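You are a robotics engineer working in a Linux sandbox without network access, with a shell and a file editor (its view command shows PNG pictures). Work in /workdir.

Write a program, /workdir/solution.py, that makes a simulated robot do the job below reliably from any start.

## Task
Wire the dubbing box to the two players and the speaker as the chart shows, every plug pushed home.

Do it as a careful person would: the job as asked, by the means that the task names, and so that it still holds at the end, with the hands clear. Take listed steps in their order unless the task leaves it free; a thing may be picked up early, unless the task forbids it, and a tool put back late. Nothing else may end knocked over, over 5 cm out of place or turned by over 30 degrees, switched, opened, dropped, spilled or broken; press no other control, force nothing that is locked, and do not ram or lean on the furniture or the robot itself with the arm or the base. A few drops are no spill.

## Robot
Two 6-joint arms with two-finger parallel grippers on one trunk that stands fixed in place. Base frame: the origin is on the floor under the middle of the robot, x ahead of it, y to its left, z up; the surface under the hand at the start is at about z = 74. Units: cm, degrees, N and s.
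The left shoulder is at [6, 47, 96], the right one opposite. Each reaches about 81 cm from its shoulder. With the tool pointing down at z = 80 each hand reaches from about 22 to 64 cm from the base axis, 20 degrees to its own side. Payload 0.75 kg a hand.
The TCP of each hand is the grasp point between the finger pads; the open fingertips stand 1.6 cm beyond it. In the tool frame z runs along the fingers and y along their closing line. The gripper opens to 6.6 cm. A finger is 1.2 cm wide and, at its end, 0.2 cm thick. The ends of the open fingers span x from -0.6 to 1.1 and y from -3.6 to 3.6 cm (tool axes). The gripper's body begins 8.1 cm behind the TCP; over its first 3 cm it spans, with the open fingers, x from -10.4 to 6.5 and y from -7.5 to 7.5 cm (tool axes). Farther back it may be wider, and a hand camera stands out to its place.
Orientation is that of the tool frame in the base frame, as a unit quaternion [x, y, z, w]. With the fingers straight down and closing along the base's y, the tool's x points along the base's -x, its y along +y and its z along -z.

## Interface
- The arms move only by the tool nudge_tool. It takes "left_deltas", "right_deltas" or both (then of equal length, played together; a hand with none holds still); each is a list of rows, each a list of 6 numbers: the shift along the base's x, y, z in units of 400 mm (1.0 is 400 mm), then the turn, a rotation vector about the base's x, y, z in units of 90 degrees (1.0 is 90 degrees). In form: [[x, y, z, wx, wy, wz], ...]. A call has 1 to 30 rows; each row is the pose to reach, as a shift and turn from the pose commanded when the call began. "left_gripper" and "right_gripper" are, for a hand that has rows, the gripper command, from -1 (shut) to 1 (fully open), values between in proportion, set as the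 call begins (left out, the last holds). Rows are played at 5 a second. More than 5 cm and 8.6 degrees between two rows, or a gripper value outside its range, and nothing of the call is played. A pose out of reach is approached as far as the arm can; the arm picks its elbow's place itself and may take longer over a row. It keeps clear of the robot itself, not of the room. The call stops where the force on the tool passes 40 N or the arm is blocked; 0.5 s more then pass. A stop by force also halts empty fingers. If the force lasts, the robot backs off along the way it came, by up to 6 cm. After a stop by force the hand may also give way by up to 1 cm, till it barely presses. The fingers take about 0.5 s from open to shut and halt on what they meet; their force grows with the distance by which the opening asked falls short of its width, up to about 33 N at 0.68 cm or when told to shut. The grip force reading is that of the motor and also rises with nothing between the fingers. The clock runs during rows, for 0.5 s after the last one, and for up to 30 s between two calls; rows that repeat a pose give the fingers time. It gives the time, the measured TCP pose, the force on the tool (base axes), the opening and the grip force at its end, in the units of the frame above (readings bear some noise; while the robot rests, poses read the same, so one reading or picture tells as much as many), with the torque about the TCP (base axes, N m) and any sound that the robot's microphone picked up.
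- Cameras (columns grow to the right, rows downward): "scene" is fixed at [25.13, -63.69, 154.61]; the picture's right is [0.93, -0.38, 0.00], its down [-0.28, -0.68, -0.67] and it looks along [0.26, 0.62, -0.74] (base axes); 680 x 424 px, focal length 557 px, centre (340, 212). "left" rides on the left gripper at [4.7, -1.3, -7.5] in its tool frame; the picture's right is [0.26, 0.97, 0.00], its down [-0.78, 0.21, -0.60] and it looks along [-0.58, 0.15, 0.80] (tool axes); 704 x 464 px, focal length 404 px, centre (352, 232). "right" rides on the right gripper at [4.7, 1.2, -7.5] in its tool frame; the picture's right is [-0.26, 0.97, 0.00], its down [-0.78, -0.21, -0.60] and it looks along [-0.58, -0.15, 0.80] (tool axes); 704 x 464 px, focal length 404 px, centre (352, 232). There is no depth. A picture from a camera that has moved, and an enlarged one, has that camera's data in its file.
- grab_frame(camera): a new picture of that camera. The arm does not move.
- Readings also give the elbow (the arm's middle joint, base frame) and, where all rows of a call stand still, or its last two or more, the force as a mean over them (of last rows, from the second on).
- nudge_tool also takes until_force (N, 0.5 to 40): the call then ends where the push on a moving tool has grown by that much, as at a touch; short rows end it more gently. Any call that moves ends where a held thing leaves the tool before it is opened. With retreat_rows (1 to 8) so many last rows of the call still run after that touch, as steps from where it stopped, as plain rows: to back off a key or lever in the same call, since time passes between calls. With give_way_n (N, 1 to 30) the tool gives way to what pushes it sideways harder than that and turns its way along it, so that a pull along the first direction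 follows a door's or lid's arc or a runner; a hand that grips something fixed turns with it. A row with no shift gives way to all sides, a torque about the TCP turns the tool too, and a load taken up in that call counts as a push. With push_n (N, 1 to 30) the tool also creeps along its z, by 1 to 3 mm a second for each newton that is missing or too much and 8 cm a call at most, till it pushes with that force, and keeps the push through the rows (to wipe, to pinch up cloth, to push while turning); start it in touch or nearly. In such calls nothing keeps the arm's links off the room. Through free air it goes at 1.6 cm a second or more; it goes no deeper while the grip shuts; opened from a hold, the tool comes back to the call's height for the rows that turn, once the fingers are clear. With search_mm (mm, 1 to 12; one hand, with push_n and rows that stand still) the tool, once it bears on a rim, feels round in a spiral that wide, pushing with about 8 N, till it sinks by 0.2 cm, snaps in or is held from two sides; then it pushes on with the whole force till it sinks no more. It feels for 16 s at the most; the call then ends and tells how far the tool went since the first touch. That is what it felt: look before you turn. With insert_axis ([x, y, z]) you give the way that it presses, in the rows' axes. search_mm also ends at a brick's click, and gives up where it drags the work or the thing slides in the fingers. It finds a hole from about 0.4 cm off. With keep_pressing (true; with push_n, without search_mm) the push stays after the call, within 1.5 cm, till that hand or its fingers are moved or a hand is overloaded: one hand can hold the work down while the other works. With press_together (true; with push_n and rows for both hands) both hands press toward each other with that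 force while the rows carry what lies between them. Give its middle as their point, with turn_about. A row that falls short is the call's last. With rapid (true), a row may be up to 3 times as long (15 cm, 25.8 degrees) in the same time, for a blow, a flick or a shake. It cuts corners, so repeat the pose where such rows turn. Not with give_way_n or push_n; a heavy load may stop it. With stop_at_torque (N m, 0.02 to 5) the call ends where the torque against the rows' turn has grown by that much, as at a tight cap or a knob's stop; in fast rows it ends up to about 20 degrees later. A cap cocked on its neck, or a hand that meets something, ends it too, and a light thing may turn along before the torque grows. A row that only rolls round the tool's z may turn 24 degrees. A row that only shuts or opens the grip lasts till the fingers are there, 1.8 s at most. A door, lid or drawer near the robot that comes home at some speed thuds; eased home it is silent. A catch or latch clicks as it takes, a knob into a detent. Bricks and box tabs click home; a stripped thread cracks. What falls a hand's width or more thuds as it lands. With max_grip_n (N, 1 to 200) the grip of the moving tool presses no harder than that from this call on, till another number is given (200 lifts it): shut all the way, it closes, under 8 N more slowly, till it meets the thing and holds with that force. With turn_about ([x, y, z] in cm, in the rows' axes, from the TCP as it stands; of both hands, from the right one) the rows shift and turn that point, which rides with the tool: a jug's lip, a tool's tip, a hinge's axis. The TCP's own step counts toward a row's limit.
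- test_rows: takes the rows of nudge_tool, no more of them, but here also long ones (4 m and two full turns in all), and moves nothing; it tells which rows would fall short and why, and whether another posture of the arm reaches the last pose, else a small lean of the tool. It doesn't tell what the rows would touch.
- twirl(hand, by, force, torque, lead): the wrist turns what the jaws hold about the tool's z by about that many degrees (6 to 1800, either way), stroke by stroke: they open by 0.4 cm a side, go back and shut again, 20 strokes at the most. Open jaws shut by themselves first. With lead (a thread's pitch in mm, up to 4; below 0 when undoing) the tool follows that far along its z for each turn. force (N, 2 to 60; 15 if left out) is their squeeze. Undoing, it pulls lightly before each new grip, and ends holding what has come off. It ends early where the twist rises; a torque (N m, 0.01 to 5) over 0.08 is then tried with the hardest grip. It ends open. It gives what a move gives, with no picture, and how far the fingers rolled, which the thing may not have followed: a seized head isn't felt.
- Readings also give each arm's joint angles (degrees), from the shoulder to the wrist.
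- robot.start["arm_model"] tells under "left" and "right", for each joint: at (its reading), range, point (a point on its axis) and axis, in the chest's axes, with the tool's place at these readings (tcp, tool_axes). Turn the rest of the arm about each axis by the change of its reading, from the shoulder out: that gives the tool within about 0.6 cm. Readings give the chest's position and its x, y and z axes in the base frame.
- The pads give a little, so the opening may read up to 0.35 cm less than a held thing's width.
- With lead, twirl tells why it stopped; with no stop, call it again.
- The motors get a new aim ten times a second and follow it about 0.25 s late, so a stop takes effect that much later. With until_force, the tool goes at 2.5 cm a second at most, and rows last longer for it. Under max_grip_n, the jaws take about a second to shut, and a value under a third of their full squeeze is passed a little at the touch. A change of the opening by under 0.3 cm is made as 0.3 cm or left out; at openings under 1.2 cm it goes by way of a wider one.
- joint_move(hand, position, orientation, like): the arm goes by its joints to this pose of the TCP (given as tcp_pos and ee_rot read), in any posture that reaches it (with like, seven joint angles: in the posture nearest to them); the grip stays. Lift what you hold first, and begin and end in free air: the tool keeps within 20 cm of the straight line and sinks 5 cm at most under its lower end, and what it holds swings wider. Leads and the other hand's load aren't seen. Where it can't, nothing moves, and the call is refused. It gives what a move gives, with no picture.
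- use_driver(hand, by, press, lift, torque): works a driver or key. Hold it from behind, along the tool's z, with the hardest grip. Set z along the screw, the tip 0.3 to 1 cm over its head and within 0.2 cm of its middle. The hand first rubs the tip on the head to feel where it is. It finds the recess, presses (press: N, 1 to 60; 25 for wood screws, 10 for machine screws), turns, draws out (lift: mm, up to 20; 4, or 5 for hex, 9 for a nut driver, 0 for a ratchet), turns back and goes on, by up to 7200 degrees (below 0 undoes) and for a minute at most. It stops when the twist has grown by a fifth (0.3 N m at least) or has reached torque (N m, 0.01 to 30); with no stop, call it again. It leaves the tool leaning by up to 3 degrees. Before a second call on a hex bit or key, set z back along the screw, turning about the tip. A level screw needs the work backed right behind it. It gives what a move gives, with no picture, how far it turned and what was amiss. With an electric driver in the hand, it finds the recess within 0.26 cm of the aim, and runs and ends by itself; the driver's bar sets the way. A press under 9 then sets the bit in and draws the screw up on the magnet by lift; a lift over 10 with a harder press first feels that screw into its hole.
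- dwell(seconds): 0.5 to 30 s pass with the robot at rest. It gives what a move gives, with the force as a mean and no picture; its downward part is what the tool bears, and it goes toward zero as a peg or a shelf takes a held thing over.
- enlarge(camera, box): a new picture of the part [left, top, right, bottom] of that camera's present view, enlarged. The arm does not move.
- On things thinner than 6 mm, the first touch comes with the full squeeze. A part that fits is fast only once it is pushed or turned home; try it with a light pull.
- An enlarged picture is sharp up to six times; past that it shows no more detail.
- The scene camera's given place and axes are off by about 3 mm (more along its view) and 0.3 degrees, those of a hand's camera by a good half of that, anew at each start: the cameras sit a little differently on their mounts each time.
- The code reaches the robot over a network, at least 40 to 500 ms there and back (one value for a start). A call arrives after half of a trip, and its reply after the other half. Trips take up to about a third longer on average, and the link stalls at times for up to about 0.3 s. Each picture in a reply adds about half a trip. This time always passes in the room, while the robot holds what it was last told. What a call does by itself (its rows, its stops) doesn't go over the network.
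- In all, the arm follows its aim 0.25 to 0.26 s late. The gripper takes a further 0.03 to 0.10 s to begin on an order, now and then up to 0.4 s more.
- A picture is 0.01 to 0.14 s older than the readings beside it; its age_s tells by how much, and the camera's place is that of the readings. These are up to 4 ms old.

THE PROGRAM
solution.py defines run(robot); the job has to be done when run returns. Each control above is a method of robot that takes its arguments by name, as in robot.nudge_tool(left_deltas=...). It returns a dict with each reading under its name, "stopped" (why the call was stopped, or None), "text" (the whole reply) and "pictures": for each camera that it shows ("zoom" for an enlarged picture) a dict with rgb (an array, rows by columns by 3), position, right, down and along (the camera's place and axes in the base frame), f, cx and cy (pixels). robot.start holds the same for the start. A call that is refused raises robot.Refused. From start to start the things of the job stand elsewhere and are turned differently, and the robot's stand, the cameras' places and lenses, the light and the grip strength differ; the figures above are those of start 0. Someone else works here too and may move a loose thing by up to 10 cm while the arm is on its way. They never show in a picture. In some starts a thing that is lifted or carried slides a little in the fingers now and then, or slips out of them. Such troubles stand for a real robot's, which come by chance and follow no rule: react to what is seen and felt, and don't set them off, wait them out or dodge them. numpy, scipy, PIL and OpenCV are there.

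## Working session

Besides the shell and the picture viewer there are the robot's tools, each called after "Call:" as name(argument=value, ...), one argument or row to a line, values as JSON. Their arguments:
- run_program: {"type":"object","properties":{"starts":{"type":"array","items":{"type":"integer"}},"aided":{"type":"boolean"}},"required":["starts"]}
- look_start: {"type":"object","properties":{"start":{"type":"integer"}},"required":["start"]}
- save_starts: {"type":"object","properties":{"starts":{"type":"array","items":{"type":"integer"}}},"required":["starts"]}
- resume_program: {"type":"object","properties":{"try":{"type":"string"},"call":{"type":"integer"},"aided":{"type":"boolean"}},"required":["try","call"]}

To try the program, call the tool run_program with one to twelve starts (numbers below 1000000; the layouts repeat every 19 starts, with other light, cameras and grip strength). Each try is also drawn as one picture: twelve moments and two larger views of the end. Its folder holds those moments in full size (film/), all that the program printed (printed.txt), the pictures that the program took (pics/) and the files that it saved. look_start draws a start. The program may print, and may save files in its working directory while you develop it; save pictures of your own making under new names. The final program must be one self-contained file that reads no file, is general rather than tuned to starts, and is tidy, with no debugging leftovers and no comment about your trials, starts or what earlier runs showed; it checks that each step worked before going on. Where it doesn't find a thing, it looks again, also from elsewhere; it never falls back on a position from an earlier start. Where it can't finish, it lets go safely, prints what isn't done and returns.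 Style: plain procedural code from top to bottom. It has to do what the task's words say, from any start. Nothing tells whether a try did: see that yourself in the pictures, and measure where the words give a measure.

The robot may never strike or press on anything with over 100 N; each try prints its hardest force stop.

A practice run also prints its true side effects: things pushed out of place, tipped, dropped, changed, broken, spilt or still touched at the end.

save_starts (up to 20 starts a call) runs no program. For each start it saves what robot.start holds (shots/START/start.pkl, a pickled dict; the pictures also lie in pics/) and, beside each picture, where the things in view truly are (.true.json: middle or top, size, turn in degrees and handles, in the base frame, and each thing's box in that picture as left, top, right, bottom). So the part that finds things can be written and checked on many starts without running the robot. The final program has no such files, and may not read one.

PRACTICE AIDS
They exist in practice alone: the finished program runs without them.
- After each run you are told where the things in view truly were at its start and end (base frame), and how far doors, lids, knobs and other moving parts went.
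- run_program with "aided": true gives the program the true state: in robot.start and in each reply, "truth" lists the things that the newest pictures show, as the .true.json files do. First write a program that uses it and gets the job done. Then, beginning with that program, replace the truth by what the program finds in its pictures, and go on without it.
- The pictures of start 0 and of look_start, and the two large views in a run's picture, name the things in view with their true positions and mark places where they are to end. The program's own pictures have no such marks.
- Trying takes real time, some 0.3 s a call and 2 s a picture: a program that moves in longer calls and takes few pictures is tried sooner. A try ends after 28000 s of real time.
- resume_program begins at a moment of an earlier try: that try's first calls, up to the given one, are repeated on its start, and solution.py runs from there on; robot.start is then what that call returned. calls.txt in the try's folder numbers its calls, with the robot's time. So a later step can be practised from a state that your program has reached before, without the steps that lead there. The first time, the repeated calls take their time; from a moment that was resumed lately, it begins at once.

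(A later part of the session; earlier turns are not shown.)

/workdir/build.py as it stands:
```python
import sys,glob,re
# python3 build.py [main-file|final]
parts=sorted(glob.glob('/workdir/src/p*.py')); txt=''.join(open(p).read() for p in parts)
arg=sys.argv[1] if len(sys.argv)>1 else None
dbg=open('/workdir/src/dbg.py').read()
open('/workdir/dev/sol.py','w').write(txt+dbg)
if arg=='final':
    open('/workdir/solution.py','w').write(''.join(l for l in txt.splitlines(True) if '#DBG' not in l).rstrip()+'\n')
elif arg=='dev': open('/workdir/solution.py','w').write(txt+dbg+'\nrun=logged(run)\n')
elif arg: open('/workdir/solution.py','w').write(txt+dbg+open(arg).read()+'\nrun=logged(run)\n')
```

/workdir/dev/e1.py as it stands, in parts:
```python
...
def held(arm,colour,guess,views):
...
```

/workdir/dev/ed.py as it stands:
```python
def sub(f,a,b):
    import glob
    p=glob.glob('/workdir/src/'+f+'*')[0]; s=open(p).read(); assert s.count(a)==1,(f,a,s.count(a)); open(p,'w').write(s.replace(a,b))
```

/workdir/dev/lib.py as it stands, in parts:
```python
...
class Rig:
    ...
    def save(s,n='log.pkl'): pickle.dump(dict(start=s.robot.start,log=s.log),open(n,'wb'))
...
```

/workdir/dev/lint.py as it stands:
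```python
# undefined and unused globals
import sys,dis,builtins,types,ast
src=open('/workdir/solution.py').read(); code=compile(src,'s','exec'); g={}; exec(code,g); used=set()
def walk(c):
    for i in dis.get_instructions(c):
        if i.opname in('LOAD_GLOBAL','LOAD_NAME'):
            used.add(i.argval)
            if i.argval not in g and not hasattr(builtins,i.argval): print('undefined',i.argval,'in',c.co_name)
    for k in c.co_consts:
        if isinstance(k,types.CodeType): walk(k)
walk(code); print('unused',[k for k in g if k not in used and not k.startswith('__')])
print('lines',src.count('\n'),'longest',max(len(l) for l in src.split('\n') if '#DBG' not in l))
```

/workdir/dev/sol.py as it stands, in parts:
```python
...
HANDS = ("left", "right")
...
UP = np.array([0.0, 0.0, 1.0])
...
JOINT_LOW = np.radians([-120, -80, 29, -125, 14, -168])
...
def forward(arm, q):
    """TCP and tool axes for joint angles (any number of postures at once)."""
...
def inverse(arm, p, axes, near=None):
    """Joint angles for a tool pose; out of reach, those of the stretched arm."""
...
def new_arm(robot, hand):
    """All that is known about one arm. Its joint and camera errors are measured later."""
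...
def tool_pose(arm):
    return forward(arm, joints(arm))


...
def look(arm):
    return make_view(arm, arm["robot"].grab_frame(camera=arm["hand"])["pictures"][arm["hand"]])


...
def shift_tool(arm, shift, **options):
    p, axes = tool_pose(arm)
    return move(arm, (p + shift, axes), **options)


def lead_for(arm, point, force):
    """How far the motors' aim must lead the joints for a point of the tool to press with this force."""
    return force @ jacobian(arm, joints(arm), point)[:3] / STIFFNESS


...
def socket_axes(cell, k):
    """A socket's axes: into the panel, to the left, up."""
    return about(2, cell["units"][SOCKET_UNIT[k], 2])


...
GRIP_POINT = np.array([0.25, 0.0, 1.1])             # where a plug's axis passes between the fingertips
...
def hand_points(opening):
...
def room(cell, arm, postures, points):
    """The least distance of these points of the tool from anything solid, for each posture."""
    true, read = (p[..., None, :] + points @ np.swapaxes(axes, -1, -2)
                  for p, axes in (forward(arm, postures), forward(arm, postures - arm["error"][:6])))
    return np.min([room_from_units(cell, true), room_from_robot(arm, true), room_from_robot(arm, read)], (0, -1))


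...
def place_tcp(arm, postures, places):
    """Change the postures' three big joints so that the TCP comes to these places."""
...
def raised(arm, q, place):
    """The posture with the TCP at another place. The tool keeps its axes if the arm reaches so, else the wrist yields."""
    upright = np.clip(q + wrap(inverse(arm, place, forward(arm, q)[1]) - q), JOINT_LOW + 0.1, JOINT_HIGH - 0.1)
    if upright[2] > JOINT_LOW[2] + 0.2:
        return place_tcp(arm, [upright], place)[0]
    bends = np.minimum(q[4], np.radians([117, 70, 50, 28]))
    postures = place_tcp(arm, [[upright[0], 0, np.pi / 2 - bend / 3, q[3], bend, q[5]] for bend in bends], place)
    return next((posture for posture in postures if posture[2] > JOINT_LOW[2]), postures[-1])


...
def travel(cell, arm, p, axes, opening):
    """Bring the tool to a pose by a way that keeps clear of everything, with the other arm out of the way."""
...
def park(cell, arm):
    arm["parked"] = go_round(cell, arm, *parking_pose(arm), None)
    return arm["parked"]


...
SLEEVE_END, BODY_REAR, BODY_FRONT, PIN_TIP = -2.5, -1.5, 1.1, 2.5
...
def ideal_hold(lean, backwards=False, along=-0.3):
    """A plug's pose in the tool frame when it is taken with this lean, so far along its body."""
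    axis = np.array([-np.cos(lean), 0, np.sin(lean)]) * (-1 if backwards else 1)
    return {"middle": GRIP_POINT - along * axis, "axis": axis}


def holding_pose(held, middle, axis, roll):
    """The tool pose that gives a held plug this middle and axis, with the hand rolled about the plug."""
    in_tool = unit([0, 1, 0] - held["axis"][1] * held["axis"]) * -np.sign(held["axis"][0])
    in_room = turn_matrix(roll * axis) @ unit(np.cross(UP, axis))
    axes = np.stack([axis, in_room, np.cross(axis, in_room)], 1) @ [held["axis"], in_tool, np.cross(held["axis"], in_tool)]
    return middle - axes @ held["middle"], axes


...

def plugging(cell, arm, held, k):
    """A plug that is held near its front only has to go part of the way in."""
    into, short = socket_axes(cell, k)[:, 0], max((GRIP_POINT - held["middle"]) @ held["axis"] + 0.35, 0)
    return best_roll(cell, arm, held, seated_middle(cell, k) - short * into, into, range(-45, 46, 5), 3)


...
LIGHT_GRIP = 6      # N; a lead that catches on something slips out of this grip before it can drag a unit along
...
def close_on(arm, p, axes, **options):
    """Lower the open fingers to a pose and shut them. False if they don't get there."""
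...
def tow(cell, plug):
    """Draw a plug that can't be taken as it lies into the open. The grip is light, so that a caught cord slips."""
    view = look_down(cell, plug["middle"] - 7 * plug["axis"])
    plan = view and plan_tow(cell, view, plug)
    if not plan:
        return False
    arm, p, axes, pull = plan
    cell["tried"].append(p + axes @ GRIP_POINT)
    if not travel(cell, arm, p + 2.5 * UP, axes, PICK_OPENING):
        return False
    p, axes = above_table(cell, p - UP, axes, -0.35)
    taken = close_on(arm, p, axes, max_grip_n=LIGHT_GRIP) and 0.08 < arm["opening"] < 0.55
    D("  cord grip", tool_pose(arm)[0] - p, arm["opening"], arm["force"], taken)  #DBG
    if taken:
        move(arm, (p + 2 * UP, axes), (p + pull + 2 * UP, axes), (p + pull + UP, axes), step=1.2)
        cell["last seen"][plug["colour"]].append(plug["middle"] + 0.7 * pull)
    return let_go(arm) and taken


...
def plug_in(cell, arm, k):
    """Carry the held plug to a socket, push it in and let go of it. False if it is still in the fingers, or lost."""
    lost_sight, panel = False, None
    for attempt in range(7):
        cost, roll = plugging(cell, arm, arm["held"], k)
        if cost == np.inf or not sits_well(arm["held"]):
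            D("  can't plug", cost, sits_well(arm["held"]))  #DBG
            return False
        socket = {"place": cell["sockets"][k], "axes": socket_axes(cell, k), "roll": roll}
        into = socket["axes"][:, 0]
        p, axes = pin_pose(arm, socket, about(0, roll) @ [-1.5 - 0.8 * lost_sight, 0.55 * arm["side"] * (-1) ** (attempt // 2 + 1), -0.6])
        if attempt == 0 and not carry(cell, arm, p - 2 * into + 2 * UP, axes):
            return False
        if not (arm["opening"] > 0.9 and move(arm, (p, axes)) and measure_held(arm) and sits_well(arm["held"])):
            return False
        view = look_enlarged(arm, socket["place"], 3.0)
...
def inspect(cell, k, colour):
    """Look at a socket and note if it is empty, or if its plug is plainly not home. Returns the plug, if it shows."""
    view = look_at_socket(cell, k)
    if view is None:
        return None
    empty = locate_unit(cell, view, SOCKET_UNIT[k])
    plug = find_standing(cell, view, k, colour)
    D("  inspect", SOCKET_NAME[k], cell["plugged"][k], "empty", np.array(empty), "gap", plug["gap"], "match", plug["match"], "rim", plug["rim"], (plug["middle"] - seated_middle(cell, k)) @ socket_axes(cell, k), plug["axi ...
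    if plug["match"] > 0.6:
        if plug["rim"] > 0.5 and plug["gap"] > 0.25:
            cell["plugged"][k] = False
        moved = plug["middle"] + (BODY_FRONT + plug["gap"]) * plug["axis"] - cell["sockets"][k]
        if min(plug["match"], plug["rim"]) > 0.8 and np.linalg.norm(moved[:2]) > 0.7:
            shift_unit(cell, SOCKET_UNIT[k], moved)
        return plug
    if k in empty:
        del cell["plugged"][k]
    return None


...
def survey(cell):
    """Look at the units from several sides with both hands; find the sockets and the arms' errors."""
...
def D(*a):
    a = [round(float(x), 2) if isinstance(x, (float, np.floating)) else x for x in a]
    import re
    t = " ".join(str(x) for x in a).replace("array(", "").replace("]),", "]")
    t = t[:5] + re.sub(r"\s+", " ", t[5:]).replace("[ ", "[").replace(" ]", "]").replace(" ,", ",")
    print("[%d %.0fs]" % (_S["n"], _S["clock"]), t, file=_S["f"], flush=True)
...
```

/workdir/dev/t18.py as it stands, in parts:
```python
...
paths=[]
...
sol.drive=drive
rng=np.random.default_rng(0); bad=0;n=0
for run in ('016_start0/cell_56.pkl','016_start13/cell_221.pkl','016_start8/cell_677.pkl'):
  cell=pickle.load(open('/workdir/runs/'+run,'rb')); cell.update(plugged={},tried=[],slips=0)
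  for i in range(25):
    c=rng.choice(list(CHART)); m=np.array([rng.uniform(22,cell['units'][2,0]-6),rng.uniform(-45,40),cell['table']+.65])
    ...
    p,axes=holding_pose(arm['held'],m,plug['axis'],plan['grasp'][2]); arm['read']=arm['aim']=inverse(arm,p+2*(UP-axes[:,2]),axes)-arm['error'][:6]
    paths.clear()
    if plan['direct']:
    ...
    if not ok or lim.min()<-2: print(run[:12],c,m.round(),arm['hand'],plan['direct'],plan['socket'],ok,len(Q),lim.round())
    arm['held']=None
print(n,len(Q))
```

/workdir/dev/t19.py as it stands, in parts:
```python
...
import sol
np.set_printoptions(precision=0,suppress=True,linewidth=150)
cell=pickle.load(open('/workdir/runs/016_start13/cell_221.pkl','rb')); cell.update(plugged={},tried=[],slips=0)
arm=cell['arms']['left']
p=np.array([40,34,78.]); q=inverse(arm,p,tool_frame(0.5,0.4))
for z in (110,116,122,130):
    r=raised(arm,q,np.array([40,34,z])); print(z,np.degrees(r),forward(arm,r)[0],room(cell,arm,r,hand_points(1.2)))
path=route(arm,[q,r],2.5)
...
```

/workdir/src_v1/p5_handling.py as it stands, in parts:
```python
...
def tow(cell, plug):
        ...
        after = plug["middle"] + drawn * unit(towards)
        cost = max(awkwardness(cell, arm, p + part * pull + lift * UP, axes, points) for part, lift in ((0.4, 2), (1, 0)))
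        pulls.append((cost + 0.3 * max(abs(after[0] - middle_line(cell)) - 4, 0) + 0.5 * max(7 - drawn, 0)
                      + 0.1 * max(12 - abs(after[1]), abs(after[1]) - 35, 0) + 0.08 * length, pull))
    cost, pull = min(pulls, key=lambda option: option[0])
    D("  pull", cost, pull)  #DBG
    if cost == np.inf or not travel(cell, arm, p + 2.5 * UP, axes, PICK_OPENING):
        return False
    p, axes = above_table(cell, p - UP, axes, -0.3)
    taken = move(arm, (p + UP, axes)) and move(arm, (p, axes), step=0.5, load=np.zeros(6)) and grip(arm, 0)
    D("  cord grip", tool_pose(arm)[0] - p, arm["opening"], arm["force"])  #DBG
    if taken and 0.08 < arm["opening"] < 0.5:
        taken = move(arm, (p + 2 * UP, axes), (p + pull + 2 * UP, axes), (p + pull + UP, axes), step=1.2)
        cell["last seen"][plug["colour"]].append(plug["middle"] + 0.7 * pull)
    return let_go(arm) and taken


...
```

```bash
cd /workdir && cat > dev/t20.py <<'E'
import re
s=open('/workdir/dev/t18.py').read()
s=s.replace("rng=np.random","""np.set_printoptions(precision=0,suppress=True,linewidth=150)
R=sol.route; last=[]
def route(arm,stops,step):
    p=R(arm,stops,step); last.append((arm,stops,p)); return p
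sol.route=route
rng=np.random""").replace("    paths.clear()","    paths.clear(); last.clear()").replace("    arm['held']=None","""    if not ok and last:
        a,st,P=last[0]; print(np.degrees(st)); r=room(cell,a,P,hand_points(1.2)); k=r.argmin(); print(r[:25],k,np.degrees(P[k]),forward(a,P[k])[0])
    arm['held']=None""").replace('range(25)','range(60)')
exec(s)
E
python3 dev/t20.py 2>&1 | tail -60
```

```text
016_start0/c blue [48. -8. 75.] left False 7 True 74 [63. 12. -4. 59. 15. 62.]
016_start0/c orange [ 32. -38.  75.] right True 11 False 2 [120.  60.  19.  70.  14.  59.]
[[  -2.   19.  136.   58.   29. -108.]
 [  -2.  -43.  112.   58.   29. -108.]
 [  32.  -38.  107.  -48.   30.   58.]
 [  22.   35.  105.  -48.   30.   58.]]
[ 5.  5.  6.  4.  2.  1. -0. -1. -2. -3. -4. -4. -4. -4. -4. -4. -2. -1.  0.  2.  3.  5.  5.  6.  6.] 12 [  -2.  -44.  139.   58.   29. -108.] [ 32. -40. 109.]
016_start0/c blue [24. 38. 75.] left False 7 False 4 [104.  63.  21. 115.  27. 137.]
[[-16.  16. 134. -12.  40. -31.]
 [-16. -51. 107. -12.  40. -31.]
 [-56.  17.  42. -13.  64. -73.]
 [-48.  57.  62. -13.  64. -73.]]
[ 3.  3.  4.  3.  0. -2. -5. -6. -7. -7. -7. -7. -6. -5. -4. -3. -1.  0.  2.  2.  4.  6.  6.  7.  9.] 10 [-16. -57. 142. -12.  40. -31.] [ 25.  39. 104.]
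016_start13/ orange [32. 38. 75.] left False 6 False 4 [ 96.  58.  30. 114.  24.  15.]
[[-24.  21. 125.  11.  36. 156.]
 [-24. -39. 102.  11.  36. 156.]
 [-57.  18.  40. -11.  65. -27.]
 [-61.  66.  43. -11.  65. -27.]]
[ 6.  6.  6.  5.  4.  3.  3.  3.  1. -0. -1. -1. -0. -1.  1.  1.  2.  3.  3.  4.  5.  6.  6.  7.  9.] 11 [-24. -36. 130.  11.  36. 156.] [ 32.  38. 106.]
016_start8/c blue [ 25. -44.  75.] right False 7 False 4 [117.  62.  22. 120.  28. 150.]
[[  3.  16. 134.   8.  41.  20.]
 [  3. -52. 107.   8.  41.  20.]
 [ 16. -47. 103. -13.  43. -36.]
 [ 44.  27. 119. -13.  43. -36.]]
[ 4.  4.  4.  3.  0. -2. -5. -6. -7. -7. -7. -6. -6. -5. -4. -3. -1.  1.  1.  2.  4.  6.  6.  6.  7.] 9 [  3. -57. 144.   8.  41.  20.] [ 26. -44. 102.]
016_start8/c blue [ 25. -39.  75.] right False 7 False 4 [ 98.  60.  25. 125.  30. 163.]
[[ 22.  18. 130.   3.  43.   7.]
 [ 22. -49. 104.   3.  43.   7.]
 [ 15. -40.  99. -13.  45. -40.]
 [ 40.  30. 114. -13.  45. -40.]]
[ 5.  5.  6.  5.  3.  1. -1. -3. -5. -4. -5. -4. -4. -3. -2. -1.  1.  2.  2.  3.  5.  7.  7.  8.  8.] 10 [ 22. -52. 138.   3.  43.   7.] [ 25. -38. 104.]
180 72
```

```bash
cd /workdir && PYTHONPATH=dev python3 - <<'E'
from ed import *
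sub('p3_','''    bends = np.minimum(q[4], np.radians([117, 70, 50, 28]))
    postures = place_tcp(arm, [[upright[0], 0, np.pi / 2 - bend / 3, q[3], bend, q[5]] for bend in bends], place)
    return next((posture for posture in postures if posture[2] > JOINT_LOW[2]), postures[-1])
''','''    swing, _, _, twist, most, spin = upright
    postures = place_tcp(arm, [[swing, 0, np.pi / 2 - bend / 3, twist, bend, spin] for bend in np.linspace(most, 0.5, 6)], place)
    return next((posture for posture in postures if posture[2] > JOINT_LOW[2] + 0.15), postures[-1])
''')
E
python3 build.py dev && python3 dev/t20.py 2>&1 | tail -40
```

```text
016_start0/c blue [48. -8. 75.] left False 7 True 60 [63. 12. -5. 59. 15. 62.]
180 71
```

```bash
cd /workdir && PYTHONPATH=dev python3 - <<'E'
from ed import *
sub('p5_a','''def plugging(cell, arm, held, k):
    """A plug that is held near its front only has to go part of the way in."""
    into, short = socket_axes(cell, k)[:, 0], max((GRIP_POINT - held["middle"]) @ held["axis"] + 0.35, 0)
''','''def plugging(cell, arm, held, k, short=0.0):
    """Cost and roll for a plug that is so far short of home. One that is held near its front only goes part of the way."""
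    into, short = socket_axes(cell, k)[:, 0], short + max((GRIP_POINT - held["middle"]) @ held["axis"] + 0.35, 0)
''')
sub('p6_','''        cost, roll = plugging(cell, arm, arm["held"], k)
        if cost == np.inf or''','''        cost, roll = plugging(cell, arm, arm["held"], k)
        if cost == np.inf:
            cost, roll = plugging(cell, arm, arm["held"], k, 0.5)
        if cost == np.inf or''')
sub('p5_c','''    taken = close_on(arm, p, axes, max_grip_n=LIGHT_GRIP) and 0.08 < arm["opening"] < 0.55
''','''    taken = close_on(arm, p, axes) and arm["opening"] < 0.55
''')
sub('p6_','''if plug["rim"] > 0.5 and plug["gap"] > 0.25:''','''if min(plug["match"], plug["rim"]) > 0.85 and plug["gap"] > 0.25:''')
E
grep -h "cord grip" runs/*/dbg.txt | cut -c1-150 | head -30
```

```text
[790 1502s]   cord grip [0.01 0.56 0.15] 0.0 [1.13 1.59 4.92]
[104 139s]   cord grip [-0.37 0.48 0.23] 0.31 [-10.56 -7.12 8.76]
[346 533s]   cord grip [0.01 -0.06 0.05] 0.19 [-4.33 -6.8 2.92]
[172 208s]   cord grip [0.08 -0.02 0.06] 0.0 [-1.08 -0.52 3.93]
[234 290s]   cord grip [0.59 0.16 2.12] 2.23 [3. 3.2 -0.2]
[243 301s]   cord grip [0.48 0.21 2.1] 2.3 [0.6 0.8 0.2]
[252 312s]   cord grip [0.62 0.05 2.12] 2.3 [0.8 0.1 0.4]
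[261 323s]   cord grip [0.53 0.09 2.12] 2.3 [3. 2.5 -0.1]
[709 1049s]   cord grip [-0.02 0.01 -0.02] 0.04 [-2.95 4.2 3.97]
[805 1213s]   cord grip [0.36 -0.99 3.5] 2.34 [0.7 -0.6 0.]
[255 428s]   cord grip [-0.01 -0.05 0.09] 0.36 [-3.56 -3.25 6.16] True
[727 1079s]   cord grip [-0.04 -0.01 0.16] 2.13 [-3.89 -4.67 13.55] False
[736 1104s]   cord grip [-0. -0.03 0.13] 2.32 [-0.35 -1.19 13.8] False
[745 1129s]   cord grip [-0.12 -0.18 0.15] 1.98 [1.4 -1.91 14.06] False
[754 1154s]   cord grip [-0.18 -0.1 0.13] 1.82 [1.72 -1.57 7.08] False
[764 1181s]   cord grip [-0.17 -0.21 0.12] 1.67 [-3.77 -2.51 13.39] False
[774 1202s]   cord grip [0.01 0.09 0.07] 0.3 [-3.73 -0.96 5.26] True
```

```bash
cd /workdir && PYTHONPATH=dev python3 - <<'E'
from ed import *
sub('p5_c','''p - UP, axes, -0.35)''','''p - UP, axes, -0.3)''')
sub('p5_c','''(p + pull + UP, axes), step=1.2)
''','''(p + pull + UP, axes), step=1.2, max_grip_n=LIGHT_GRIP)
        D("  towed", arm["opening"])  #DBG
''')
E
grep -h "inspect" runs/019*/dbg.txt | awk '{for(i=1;i<=NF;i++){if($i=="gap")g=$(i+1);if($i=="match")m=$(i+1);if($i=="rim")r=$(i+1);if($i=="True"||$i=="False")t=$i}; print t,g,m,r}' | sort | awk '$1=="False" || $2>0.15 || $3<0.85 || $4<0.85' | column -c 160
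```

```text
bash: column: command not found
```

```bash
cd /workdir && cat > dev/insp.py <<'E'
import sys,glob,re
rows=[]
for f in sorted(sum([glob.glob('/workdir/runs/%s*/dbg.txt'%r) for r in sys.argv[1:]],[])):
    for l in open(f):
        m=re.search(r'^\[(\d+).*inspect (.*) (True|False) empty.*gap (\S+) match (\S+) rim (\S+)',l)
        if m: rows.append((m[3],float(m[4]),float(m[5]),float(m[6]),f.split('/')[-2]+':'+m[1],m[2]))
print(len(rows))
F=[r for r in rows if r[0]=='False']; print('not snapped', [(r[1],min(r[2:4])) for r in sorted(F)])
for r in rows:
    if r[0]=='True' and (abs(r[1])>0.12 or min(r[2:4])<0.85): print(r)
E
python3 dev/insp.py 019
```

```text
153
not snapped [(-0.4, 0.9), (0.15, 1.0), (0.18, 0.92), (0.18, 1.0), (0.23, 0.99), (0.28, 0.98), (0.28, 0.98), (0.28, 0.99), (0.28, 0.99), (0.28, 0.99), (0.3, 0.92), (0.3, 0.99), (0.3, 0.99), (0.33, 0.99), (0.33, 0.99), (0.33, 0.99), (0.33, 0.99), (0.35, 0.93), (0.35, 0.95), (0.35, 0.97), (0.35, 0.99), (0.35, 0.99), (0.38, 0.97), (0.38, 0.98), (0.38, 0.99), (0.38, 0.99), (0.38, 0.99), (0.38, 0.99), (0.4, 0.97), (0.4, 0.98), (0.4, 0.99), (0.4, 0.99), (0.4, 0.99), (0.4, 0.99), (0.43, 0.91), (0.43, 0.92), (0.43, 0.95), (0.43, 0.97), (0.43, 0.98), (0.43, 0.99), (0.43, 0.99), (0.43, 0.99), (0.43, 0.99), (0.43, 0.99), (0.43, 0.99), (0.45, 0.93), (0.45, 0.97), (0.45, 0.97), (0.45, 0.99), (0.45, 0.99), (0.48, 0.9), (0.5, 0.91), (0.5, 0.98), (0.5, 0.99), (0.53, 0.94), (0.53, 0.99), (0.58, 0.99), (0.58, 0.99), (0.63, 0.94), (0.63, 0.95)]
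('True', -0.4, 0.94, 0.99, '019_start14:843', 'port 2')
('True', 0.13, 1.0, 0.94, '019_start14:855', 'video LEFT')
('True', -0.4, 0.94, 0.98, '019_start17:735', 'port 2')
('True', -0.4, 0.94, 0.99, '019_start2:837', 'port 2')
('True', 0.13, 1.0, 0.99, '019_start2:839', 'port 3')
('True', 0.13, 1.0, 0.99, '019_start2:841', 'port 4')
('True', -0.4, 0.92, 0.97, '019_start3:799', 'port 2')
('True', 0.1, 1.0, 0.84, '019_start3:809', 'video VIDEO')
('True', 0.13, 1.0, 0.85, '019_start3:813', 'video RIGHT')
('True', -0.4, 0.94, 0.99, '019_start4:1105', 'port 2')
('True', -0.4, 0.94, 0.99, '019_start4:1213', 'port 2')
('True', -0.4, 0.98, 0.99, '019_start4:1258', 'port 2')
('True', -0.4, 0.94, 0.99, '019_start9:715', 'port 2')
```

```bash
cd /workdir && cat build.py src/dbg.py && ls exp* dev/e*.py 2>/dev/null; sed -n 1,40p src/p2_sockets.py
```

```text
import sys,glob,re
# python3 build.py [main-file|final]
parts=sorted(glob.glob('/workdir/src/p*.py')); txt=''.join(open(p).read() for p in parts)
arg=sys.argv[1] if len(sys.argv)>1 else None
dbg=open('/workdir/src/dbg.py').read()
open('/workdir/dev/sol.py','w').write(txt+dbg)
if arg=='final':
    open('/workdir/solution.py','w').write(''.join(l for l in txt.splitlines(True) if '#DBG' not in l).rstrip()+'\n')
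elif arg=='dev': open('/workdir/solution.py','w').write(txt+dbg+'\nrun=logged(run)\n')
elif arg: open('/workdir/solution.py','w').write(txt+dbg+open(arg).read()+'\nrun=logged(run)\n')

import pickle, time, traceback
np.set_printoptions(precision=2, suppress=True, linewidth=220)
_S = {"n": 0, "log": [], "f": None, "truth": None, "clock": 0}
def D(*a):
    a = [round(float(x), 2) if isinstance(x, (float, np.floating)) else x for x in a]
    import re
    t = " ".join(str(x) for x in a).replace("array(", "").replace("]),", "]")
    t = t[:5] + re.sub(r"\s+", " ", t[5:]).replace("[ ", "[").replace(" ]", "]").replace(" ,", ",")
    print("[%d %.0fs]" % (_S["n"], _S["clock"]), t, file=_S["f"], flush=True)
class _Proxy:
    def __init__(s, robot): s._r = robot; s.start = robot.start; s.Refused = robot.Refused
    def __getattr__(s, name):
        def call(**kw):
            r = getattr(s._r, name)(**kw)
            _S["n"] += 1; _S["truth"] = r.get("truth"); _S["clock"] = r.get("clock", _S["clock"])
            e = {k: v for k, v in r.items() if k != "pictures"}
            e["pictures"] = {c: dict(p, rgb=cv2.imencode(".jpg", np.ascontiguousarray(p["rgb"][:, :, ::-1]), [1, 96, cv2.IMWRITE_JPEG_SAMPLING_FACTOR, cv2.IMWRITE_JPEG_SAMPLING_FACTOR_444])[1]) for c, p in r["pictures"].items()}
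            _S["log"].append((_S["n"], name, kw, e))
            return r
        return call
def KEEP(name, value): _S["log"].append((_S["n"], "keep", name, pickle.loads(pickle.dumps(value))))
def logged(fn):
    def wrapped(robot):
        _S["f"] = open("dbg.txt", "w"); _S["truth"] = robot.start.get("truth")
        try: fn(_Proxy(robot))
        except Exception:
            D(traceback.format_exc()); raise
        finally: pickle.dump((robot.start, _S["log"]), open("log.pkl", "wb"))
    return wrapped
def SAVE(cell, name=None):
    robots = [a.pop("robot") for a in cell["arms"].values()]
    for v in cell["views"]: v.pop("rgb", None)
    pickle.dump(cell, open("cell_%s.pkl" % (name or _S["n"]), "wb"))
    for a, r in zip(cell["arms"].values(), robots): a["robot"] = r
def LOAD(robot, path):
    cell = pickle.load(open("/workdir/runs/" + path, "rb")); r = robot.dwell(seconds=0.5)
    for a in cell["arms"].values(): a["robot"] = robot; take_readings(a, r); a.setdefault("aim", a["read"])
    return cell
def TRUE(colour): return [t["centre"] for t in (_S["truth"] or []) if t["name"] == colour + " plug"] or ""
def START(): 
    import os; return int(os.getcwd().split("start")[-1].split("_")[0])

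def _guard(fn):
    def g(cell, *a):
        try: return fn(cell, *a)
        except Exception:
            print(traceback.format_exc(), file=_S["f"], flush=True)
            for arm in cell["arms"].values():
                if arm["held"]: let_go(arm)
    return g
wire_lead = _guard(wire_lead)
press_home = _guard(press_home)
dev/e1.py
dev/e2.py
dev/e3.py
dev/e4.py
dev/e5.py
dev/e6.py
dev/ed.py

# ---------------------------------------------------------------- sockets and calibration

# The sockets from left to right: name, unit, place on its panel (cm to the left), light or dark collar.
SOCKETS = [("speaker INPUT", 0, 0.0, 1), ("tape LEFT", 1, 2.25, -1), ("tape RIGHT", 1, -2.25, -1)]
SOCKETS += [("port %d" % (k + 1), 2, 10.0 - 4 * k, 1) for k in range(6)]
SOCKETS += [("video VIDEO", 3, 4.5, 1), ("video LEFT", 3, 0.0, 1), ("video RIGHT", 3, -4.5, 1)]
SOCKET_NAME = [s[0] for s in SOCKETS]
SOCKET_UNIT, SOCKET_PLACE, SOCKET_SHADE = (np.array([s[k] for s in SOCKETS]) for k in (1, 2, 3))
UNIT_PLACE = np.array([38.0, 20.3, 0.0, -24.5])     # roughly, when the units stand side by side
UNIT_LEFT = np.array([6.5, 13.3, 13.5, 9.6])        # the panels' ends, from the middle of their sockets
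UNIT_RIGHT = np.array([-3.5, -5.8, -13.5, -20.4])
UNIT_HEIGHT = np.array([17.0, 11.0, 9.0, 10.5])
COLLAR_RADIUS = 0.85
SOCKET_HEIGHT = 4.0
ERROR_SPREAD = np.r_[np.radians([1.2, 0.8, 0.8, 3.5, 2.0, 2.0]), [0.15] * 3, np.radians([0.2] * 3)]
SPOKES = np.stack([np.cos(np.arange(36) * np.pi / 18), np.sin(np.arange(36) * np.pi / 18)], 1)


def fit_ellipse(points):
    """Middle, half axes (as columns) and relative roughness of the ellipse through the points."""
    middle, size, angle = cv2.fitEllipse(points.astype(np.float32))
    shape = about(2, np.radians(angle))[:2, :2] * np.maximum(np.nan_to_num(size), 0.1) / 2
    radii = np.linalg.norm((points - middle) @ np.linalg.inv(shape).T, axis=1)
    return np.array(middle), shape, radii.std()


def refine_collar(grey, middle, shape, shade):
    """The exact outline of a roughly known collar, or None if it is no collar."""
    steps = np.linspace(0.7, 1.3, 37)
    profile = shade * sample(grey, middle + steps[:, None, None] * (SPOKES @ shape.T))
    inner, outer = np.median(profile[:3]), np.median(profile[-3:])
    contrast = inner - outer
    if contrast < max(10, (0.2 if shade > 0 else 0.38) * max(abs(inner), abs(outer))):
        return None
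    drop = np.maximum(profile[:-1] - profile[1:], 0) ** 2 + 1e-9
    edge = (steps[1:] + steps[:-1]) / 2 @ drop / drop.sum(0)
    middle, shape, rough = fit_ellipse(middle + edge[:, None] * (SPOKES @ shape.T))
    hole, collar = sample(grey, middle + np.array([0.05, 0.65])[:, None, None] * (SPOKES @ shape.T))
    if not rough < 0.025 or collar.std() > 0.15 * contrast:
```

```bash
cd /workdir && cat > dev/e7.py <<'E'

def run(robot):
    cell = {"arms": {hand: new_arm(robot, hand) for hand in HANDS}, "table": 74.0, "views": [], "plugged": {}}
    survey(cell)
    arm = cell["arms"]["left"]; k = 0
    held = ideal_hold(np.radians(50), False, 2.5); into = socket_axes(cell, k)[:, 0]
    p, axes = holding_pose(held, cell["sockets"][k] - (PIN_TIP + 2) * into, into, 0.0)
    D(np.degrees(inverse(arm, p, axes)), travel(cell, arm, p, axes, 0), cell["units"][0])
    for i in range(30):
        shift_tool(arm, 0.4 * into, load=lead_for(arm, GRIP_POINT, min(2 * i, 18) * into))
        D(i, tool_pose(arm)[0] - p, arm["force"])
    shift_tool(arm, -5 * into + 3 * UP)
    v = look(arm)
    park(cell, arm)
    cell["views"] = []
    survey(cell)
    D(cell["units"][0])
E
python3 build.py dev/e7.py
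```

```text
(no output)
```

Call:
run_program(
  starts=[4,6],
  aided=true,
)

```text
start 4: the program ran to its end; ended at 121 s after 90 calls; force stops 2, the hardest at 54 N; side effects: none; picture: runs/021_start4/film.png
truly, at the start (base frame, cm): green lead middle [36.5, 5.5, 74.3]; green plug middle [31.4, 26.4, 74.6], turned 10.0 degrees; green plug middle [35.4, 27.0, 74.6], turned 10.0 degrees; white lead middle [35.8, -49.3, 74.3]; white plug middle [32.1, -35.9, 74.6], turned 8.0 degrees; white plug middle [36.2, -35.4, 74.6], turned 8.0 degrees; red lead middle [46.9, -40.1, 74.5]; red plug middle [48.0, -30.5, 74.8], turned -13.0 degrees; red plug middle [51.7, -32.0, 74.6], turned -22.0 degrees; yellow lead middle [37.4, -35.1, 74.9]; yellow plug middle [36.0, -25.4, 74.6], turned -5.0 degrees; yellow plug middle [40.0, -25.8, 74.6], turned -5.0 degrees; blue lead middle [49.6, 17.4, 74.3]; blue plug middle [46.8, 31.4, 74.6], turned 4.0 degrees; blue plug middle [50.8, 31.7, 74.6], turned 4.0 degrees; orange lead middle [46.9, -0.4, 74.3]
truly, at the end (base frame, cm): green lead middle [36.5, 5.5, 74.3]; green plug middle [35.4, 27.0, 74.6], turned 10.0 degrees; white lead middle [35.8, -49.3, 74.3]; white plug middle [32.1, -35.9, 74.6], turned 8.0 degrees; white plug middle [36.2, -35.4, 74.6], turned 8.0 degrees; red lead middle [46.9, -40.1, 74.5]; red plug middle [48.0, -30.5, 74.8], turned -13.0 degrees; red plug middle [51.7, -32.0, 74.6], turned -22.0 degrees; yellow lead middle [37.4, -35.1, 74.9]; yellow plug middle [36.0, -25.4, 74.6], turned -5.0 degrees; yellow plug middle [40.0, -25.8, 74.6], turned -5.0 degrees; blue lead middle [49.6, 17.4, 74.3]; blue plug middle [46.8, 31.4, 74.6], turned 4.0 degrees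; blue plug middle [50.8, 31.7, 74.6], turned 4.0 degrees; orange lead middle [46.9, -0.4, 74.3]; orange plug middle [44.5, 18.5, 74.6], turned 3.0 degrees

start 6: the program ran to its end; ended at 125 s after 90 calls; force stops 4, the hardest at 47 N; side effects: none; picture: runs/021_start6/film.png
truly, at the start (base frame, cm): green lead middle [28.9, -4.0, 74.0]; green plug middle [30.9, 17.3, 74.6], turned -10.0 degrees; green plug middle [34.8, 16.6, 74.6], turned -10.0 degrees; white lead middle [30.4, -49.6, 74.3]; white plug middle [29.3, -35.8, 74.6], turned -2.0 degrees; white plug middle [33.3, -36.0, 74.6], turned -2.0 degrees; red lead middle [51.8, -31.0, 74.5]; red plug middle [47.1, -22.6, 74.8], turned 23.0 degrees; red plug middle [51.0, -21.6, 74.6], turned 14.0 degrees; yellow lead middle [41.0, -43.4, 74.4]; yellow plug middle [39.7, -33.6, 74.8], turned 3.0 degrees; yellow plug middle [44.0, -34.1, 74.6], turned -8.0 degrees; blue lead middle [49.1, 11.6, 74.4]; blue plug middle [48.2, 25.8, 74.6], turned -5.0 degrees; blue plug middle [52.2, 25.5, 74.6], turned -5.0 degrees; orange lead middle [46.6, 5.4, 74.3]
truly, at the end (base frame, cm): green lead middle [28.9, -4.0, 74.0]; green plug middle [34.8, 16.6, 74.6], turned -10.0 degrees; white lead middle [30.4, -49.6, 74.3]; white plug middle [29.3, -35.8, 74.6], turned -2.0 degrees; white plug middle [33.3, -36.0, 74.6], turned -2.0 degrees; red lead middle [51.8, -31.0, 74.5]; red plug middle [47.1, -22.6, 74.8], turned 23.0 degrees; red plug middle [51.0, -21.6, 74.6], turned 14.0 degrees; yellow lead middle [41.0, -43.4, 74.4]; yellow plug middle [39.7, -33.6, 74.8], turned 3.0 degrees; yellow plug middle [44.0, -34.1, 74.6], turned -8.0 degrees; blue lead middle [49.1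, 11.6, 74.4]; blue plug middle [48.2, 25.8, 74.6], turned -5.0 degrees; blue plug middle [52.2, 25.5, 74.6], turned -5.0 degrees; orange lead middle [46.6, 5.4, 74.3]; orange plug middle [39.7, 23.2, 74.6], turned 17.0 degrees
```

```bash
cd /workdir && python3 build.py dev; for s in 4 6; do sed -n '1,2p;8~3p' runs/021_start$s/dbg.txt | cut -c1-170; tail -2 runs/021_start$s/dbg.txt | cut -c1-200; done
```

```text
[28 38s] survey True table 74.13 [5 3 2 5 4 4 4 4 5 3 2 2] [55.69 19.93 3.07 60.88 2.06 0.16 60.91 -18.19 0.12 59.21 -42.59 -10.36] 1.0
[28 38s]    way 2 0 3 0.2
[34 50s] 4 [ 1.69 0.27 -1.31] [-15.4 5.2 4.3]
[37 53s] 7 [ 3.28 -1.05 0.03] [-15.7 4.2 4.5]
[40 56s] 10 [ 6.22 -2.13 2.85] [-16.1 2.7 3.7]
[43 60s] 13 [ 6.83 -4.26 2.78] [-33.2 12.1 4.8]
[46 64s] 16 [ 6.87 -4.25 0.69] [-34.4 12. 4.7]
[49 67s] 19 [ 6.87 -4.21 -0.79] [-32.2 11. 7.]
[52 70s] 22 [ 6.89 -4.22 -2.15] [-31.4 10.5 5.9]
[55 74s] 25 [ 6.9 -4.22 -3.35] [-32.1 10.6 9.2]
[57 76s] 27 [ 6.92 -4.36 -3.35] [-31.3 11. 10.6]
[59 79s] 29 [ 7.05 -4.43 -3.35] [-35.2 13.5 10.1]
[90 121s] [60.6 18.8 0.2]
[90 121s] survey True table 74.18 [4 3 3 5 3 3 4 5 5 3 2 1] [60.6 18.8 11.64 60.98 1.6 0.08 60.86 -18.25 -0.05 59.11 -42.59 -10.35] 1.0
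[90 121s] [60.6 18.8 0.2]
[28 40s] survey True table 74.58 [4 2 3 3 4 5 5 5 3 2 1 1] [56.26 15.45 13.54 60.6 -2.76 0.73 60.77 -23. 0.43 60.06 -47.26 -3.36] 1.0
[28 40s]    way 2 0 3 0.2
[34 51s] 4 [ 1.55 -0.11 -0.87] [-15.7 4.8 4.7]
[37 54s] 7 [ 3.25 -1.8 0.54] [-15.6 1.6 4.6]
[40 58s] 10 [ 6.59 -2.29 3.35] [-15.3 3.5 4.]
[42 61s] 12 [ 7.51 -2.97 4.38] [-6.8 4.3 2.]
[45 64s] 15 [ 7.79 -3.02 4.56] [-33.8 11.4 8.8]
[47 67s] 17 [ 7.81 -3.16 4.71] [-4.5 2.4 1.5]
[50 71s] 20 [ 7.95 -3.21 4.93] [-28.5 9.6 6.3]
[53 74s] 23 [ 8.06 -3.35 5.14] [-29.9 9. 8.2]
[55 77s] 25 [ 8.05 -3.34 5.21] [-36.5 14. 8.7]
[57 80s] 27 [ 8.03 -3.35 5.27] [-33.5 12.1 7.]
[61 84s]    way 2 0 3 0.2
[90 125s] survey True table 74.55 [4 2 3 3 4 4 5 4 3 2 1 1] [61.51 14.09 28.91 60.8 -3.46 0.22 60.8 -23.09 0.29 60.06 -47.34 -3.41] 1.0
[90 125s] [61.51 14.09 0.5]
```

```bash
cd /workdir && ls runs/021_start4/film runs/021_start4/pics | head -60
```

```text
runs/021_start4/film:
00_0s.png
01_13s.png
02_26s.png
03_33s.png
04_44s.png
05_55s.png
06_67s.png
07_78s.png
08_91s.png
09_99s.png
10_113s.png
11_121s.png

runs/021_start4/pics:
000_left.json
000_left.png
000_right.json
000_right.png
000_scene.json
000_scene.png
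005_left.json
005_left.png
007_left.json
007_left.png
009_left.json
009_left.png
012_left.json
012_left.png
014_left.json
014_left.png
017_left.json
017_left.png
020_right.json
020_right.png
023_right.json
023_right.png
025_right.json
025_right.png
027_right.json
027_right.png
030_right.json
030_right.png
032_right.json
032_right.png
074_left.json
074_left.png
080_left.json
080_left.png
083_left.json
083_left.png
085_left.json
085_left.png
087_left.json
087_left.png
090_left.json
090_left.png
092_left.json
092_left.png
096_right.json
```

View /workdir/runs/021_start4/film.png

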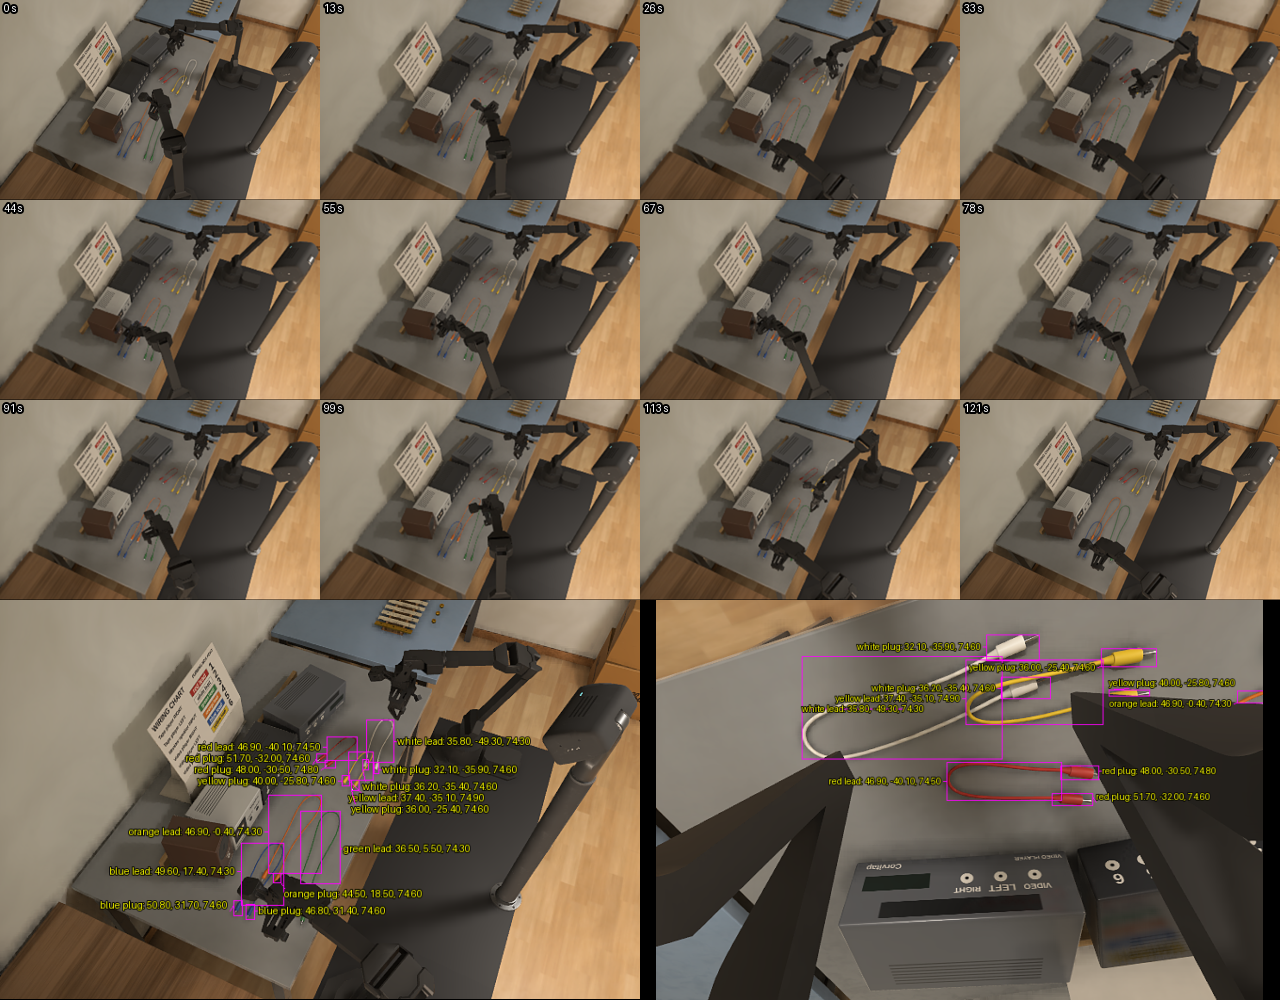

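```bash
cd /workdir && ls runs/013_start8 | grep -v cell_ ; grep -il "deck" runs/013_start8/*.txt runs/013_start8/*.json 2>/dev/null; python3 - <<'E'
from PIL import Image
a=[Image.open('/workdir/runs/021_start%d/film/%s'%(s,n)) for s,n in ((4,'00_0s.png'),(4,'11_121s.png'))]
print(a[0].size)
w,h=a[0].size
box=(int(.2*w),int(.33*h),int(.5*w),int(.78*h))
c=[x.crop(box).resize((640,600),Image.LANCZOS) for x in a]
m=Image.new('RGB',(1280,600)); m.paste(c[0],(0,0)); m.paste(c[1],(640,0)); m.save('/workdir/view/m.png')
E
```

```text
calls.txt
dbg.txt
film
film.png
log.pkl
pics
printed.txt
solution.py
(640, 400)
```

View /workdir/view/m.png

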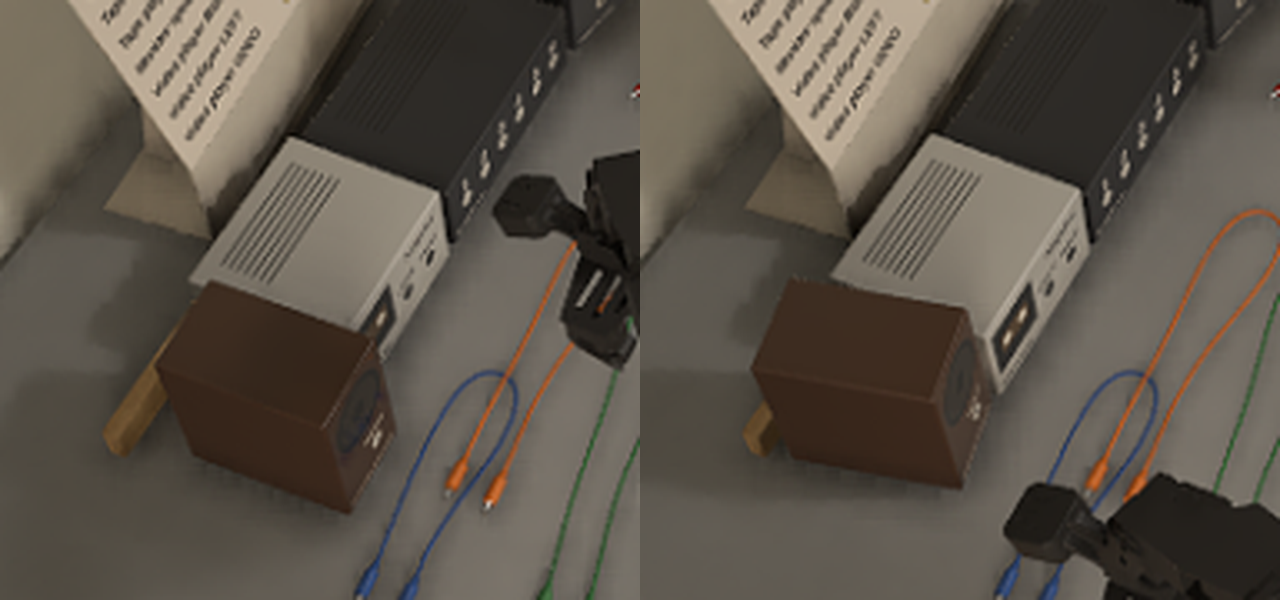

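```bash
cd /workdir; python3 build.py dev && python3 dev/lint.py
```

```text
unused ['KEEP', 'LOAD', 'START']
lines 1737 longest 228
```

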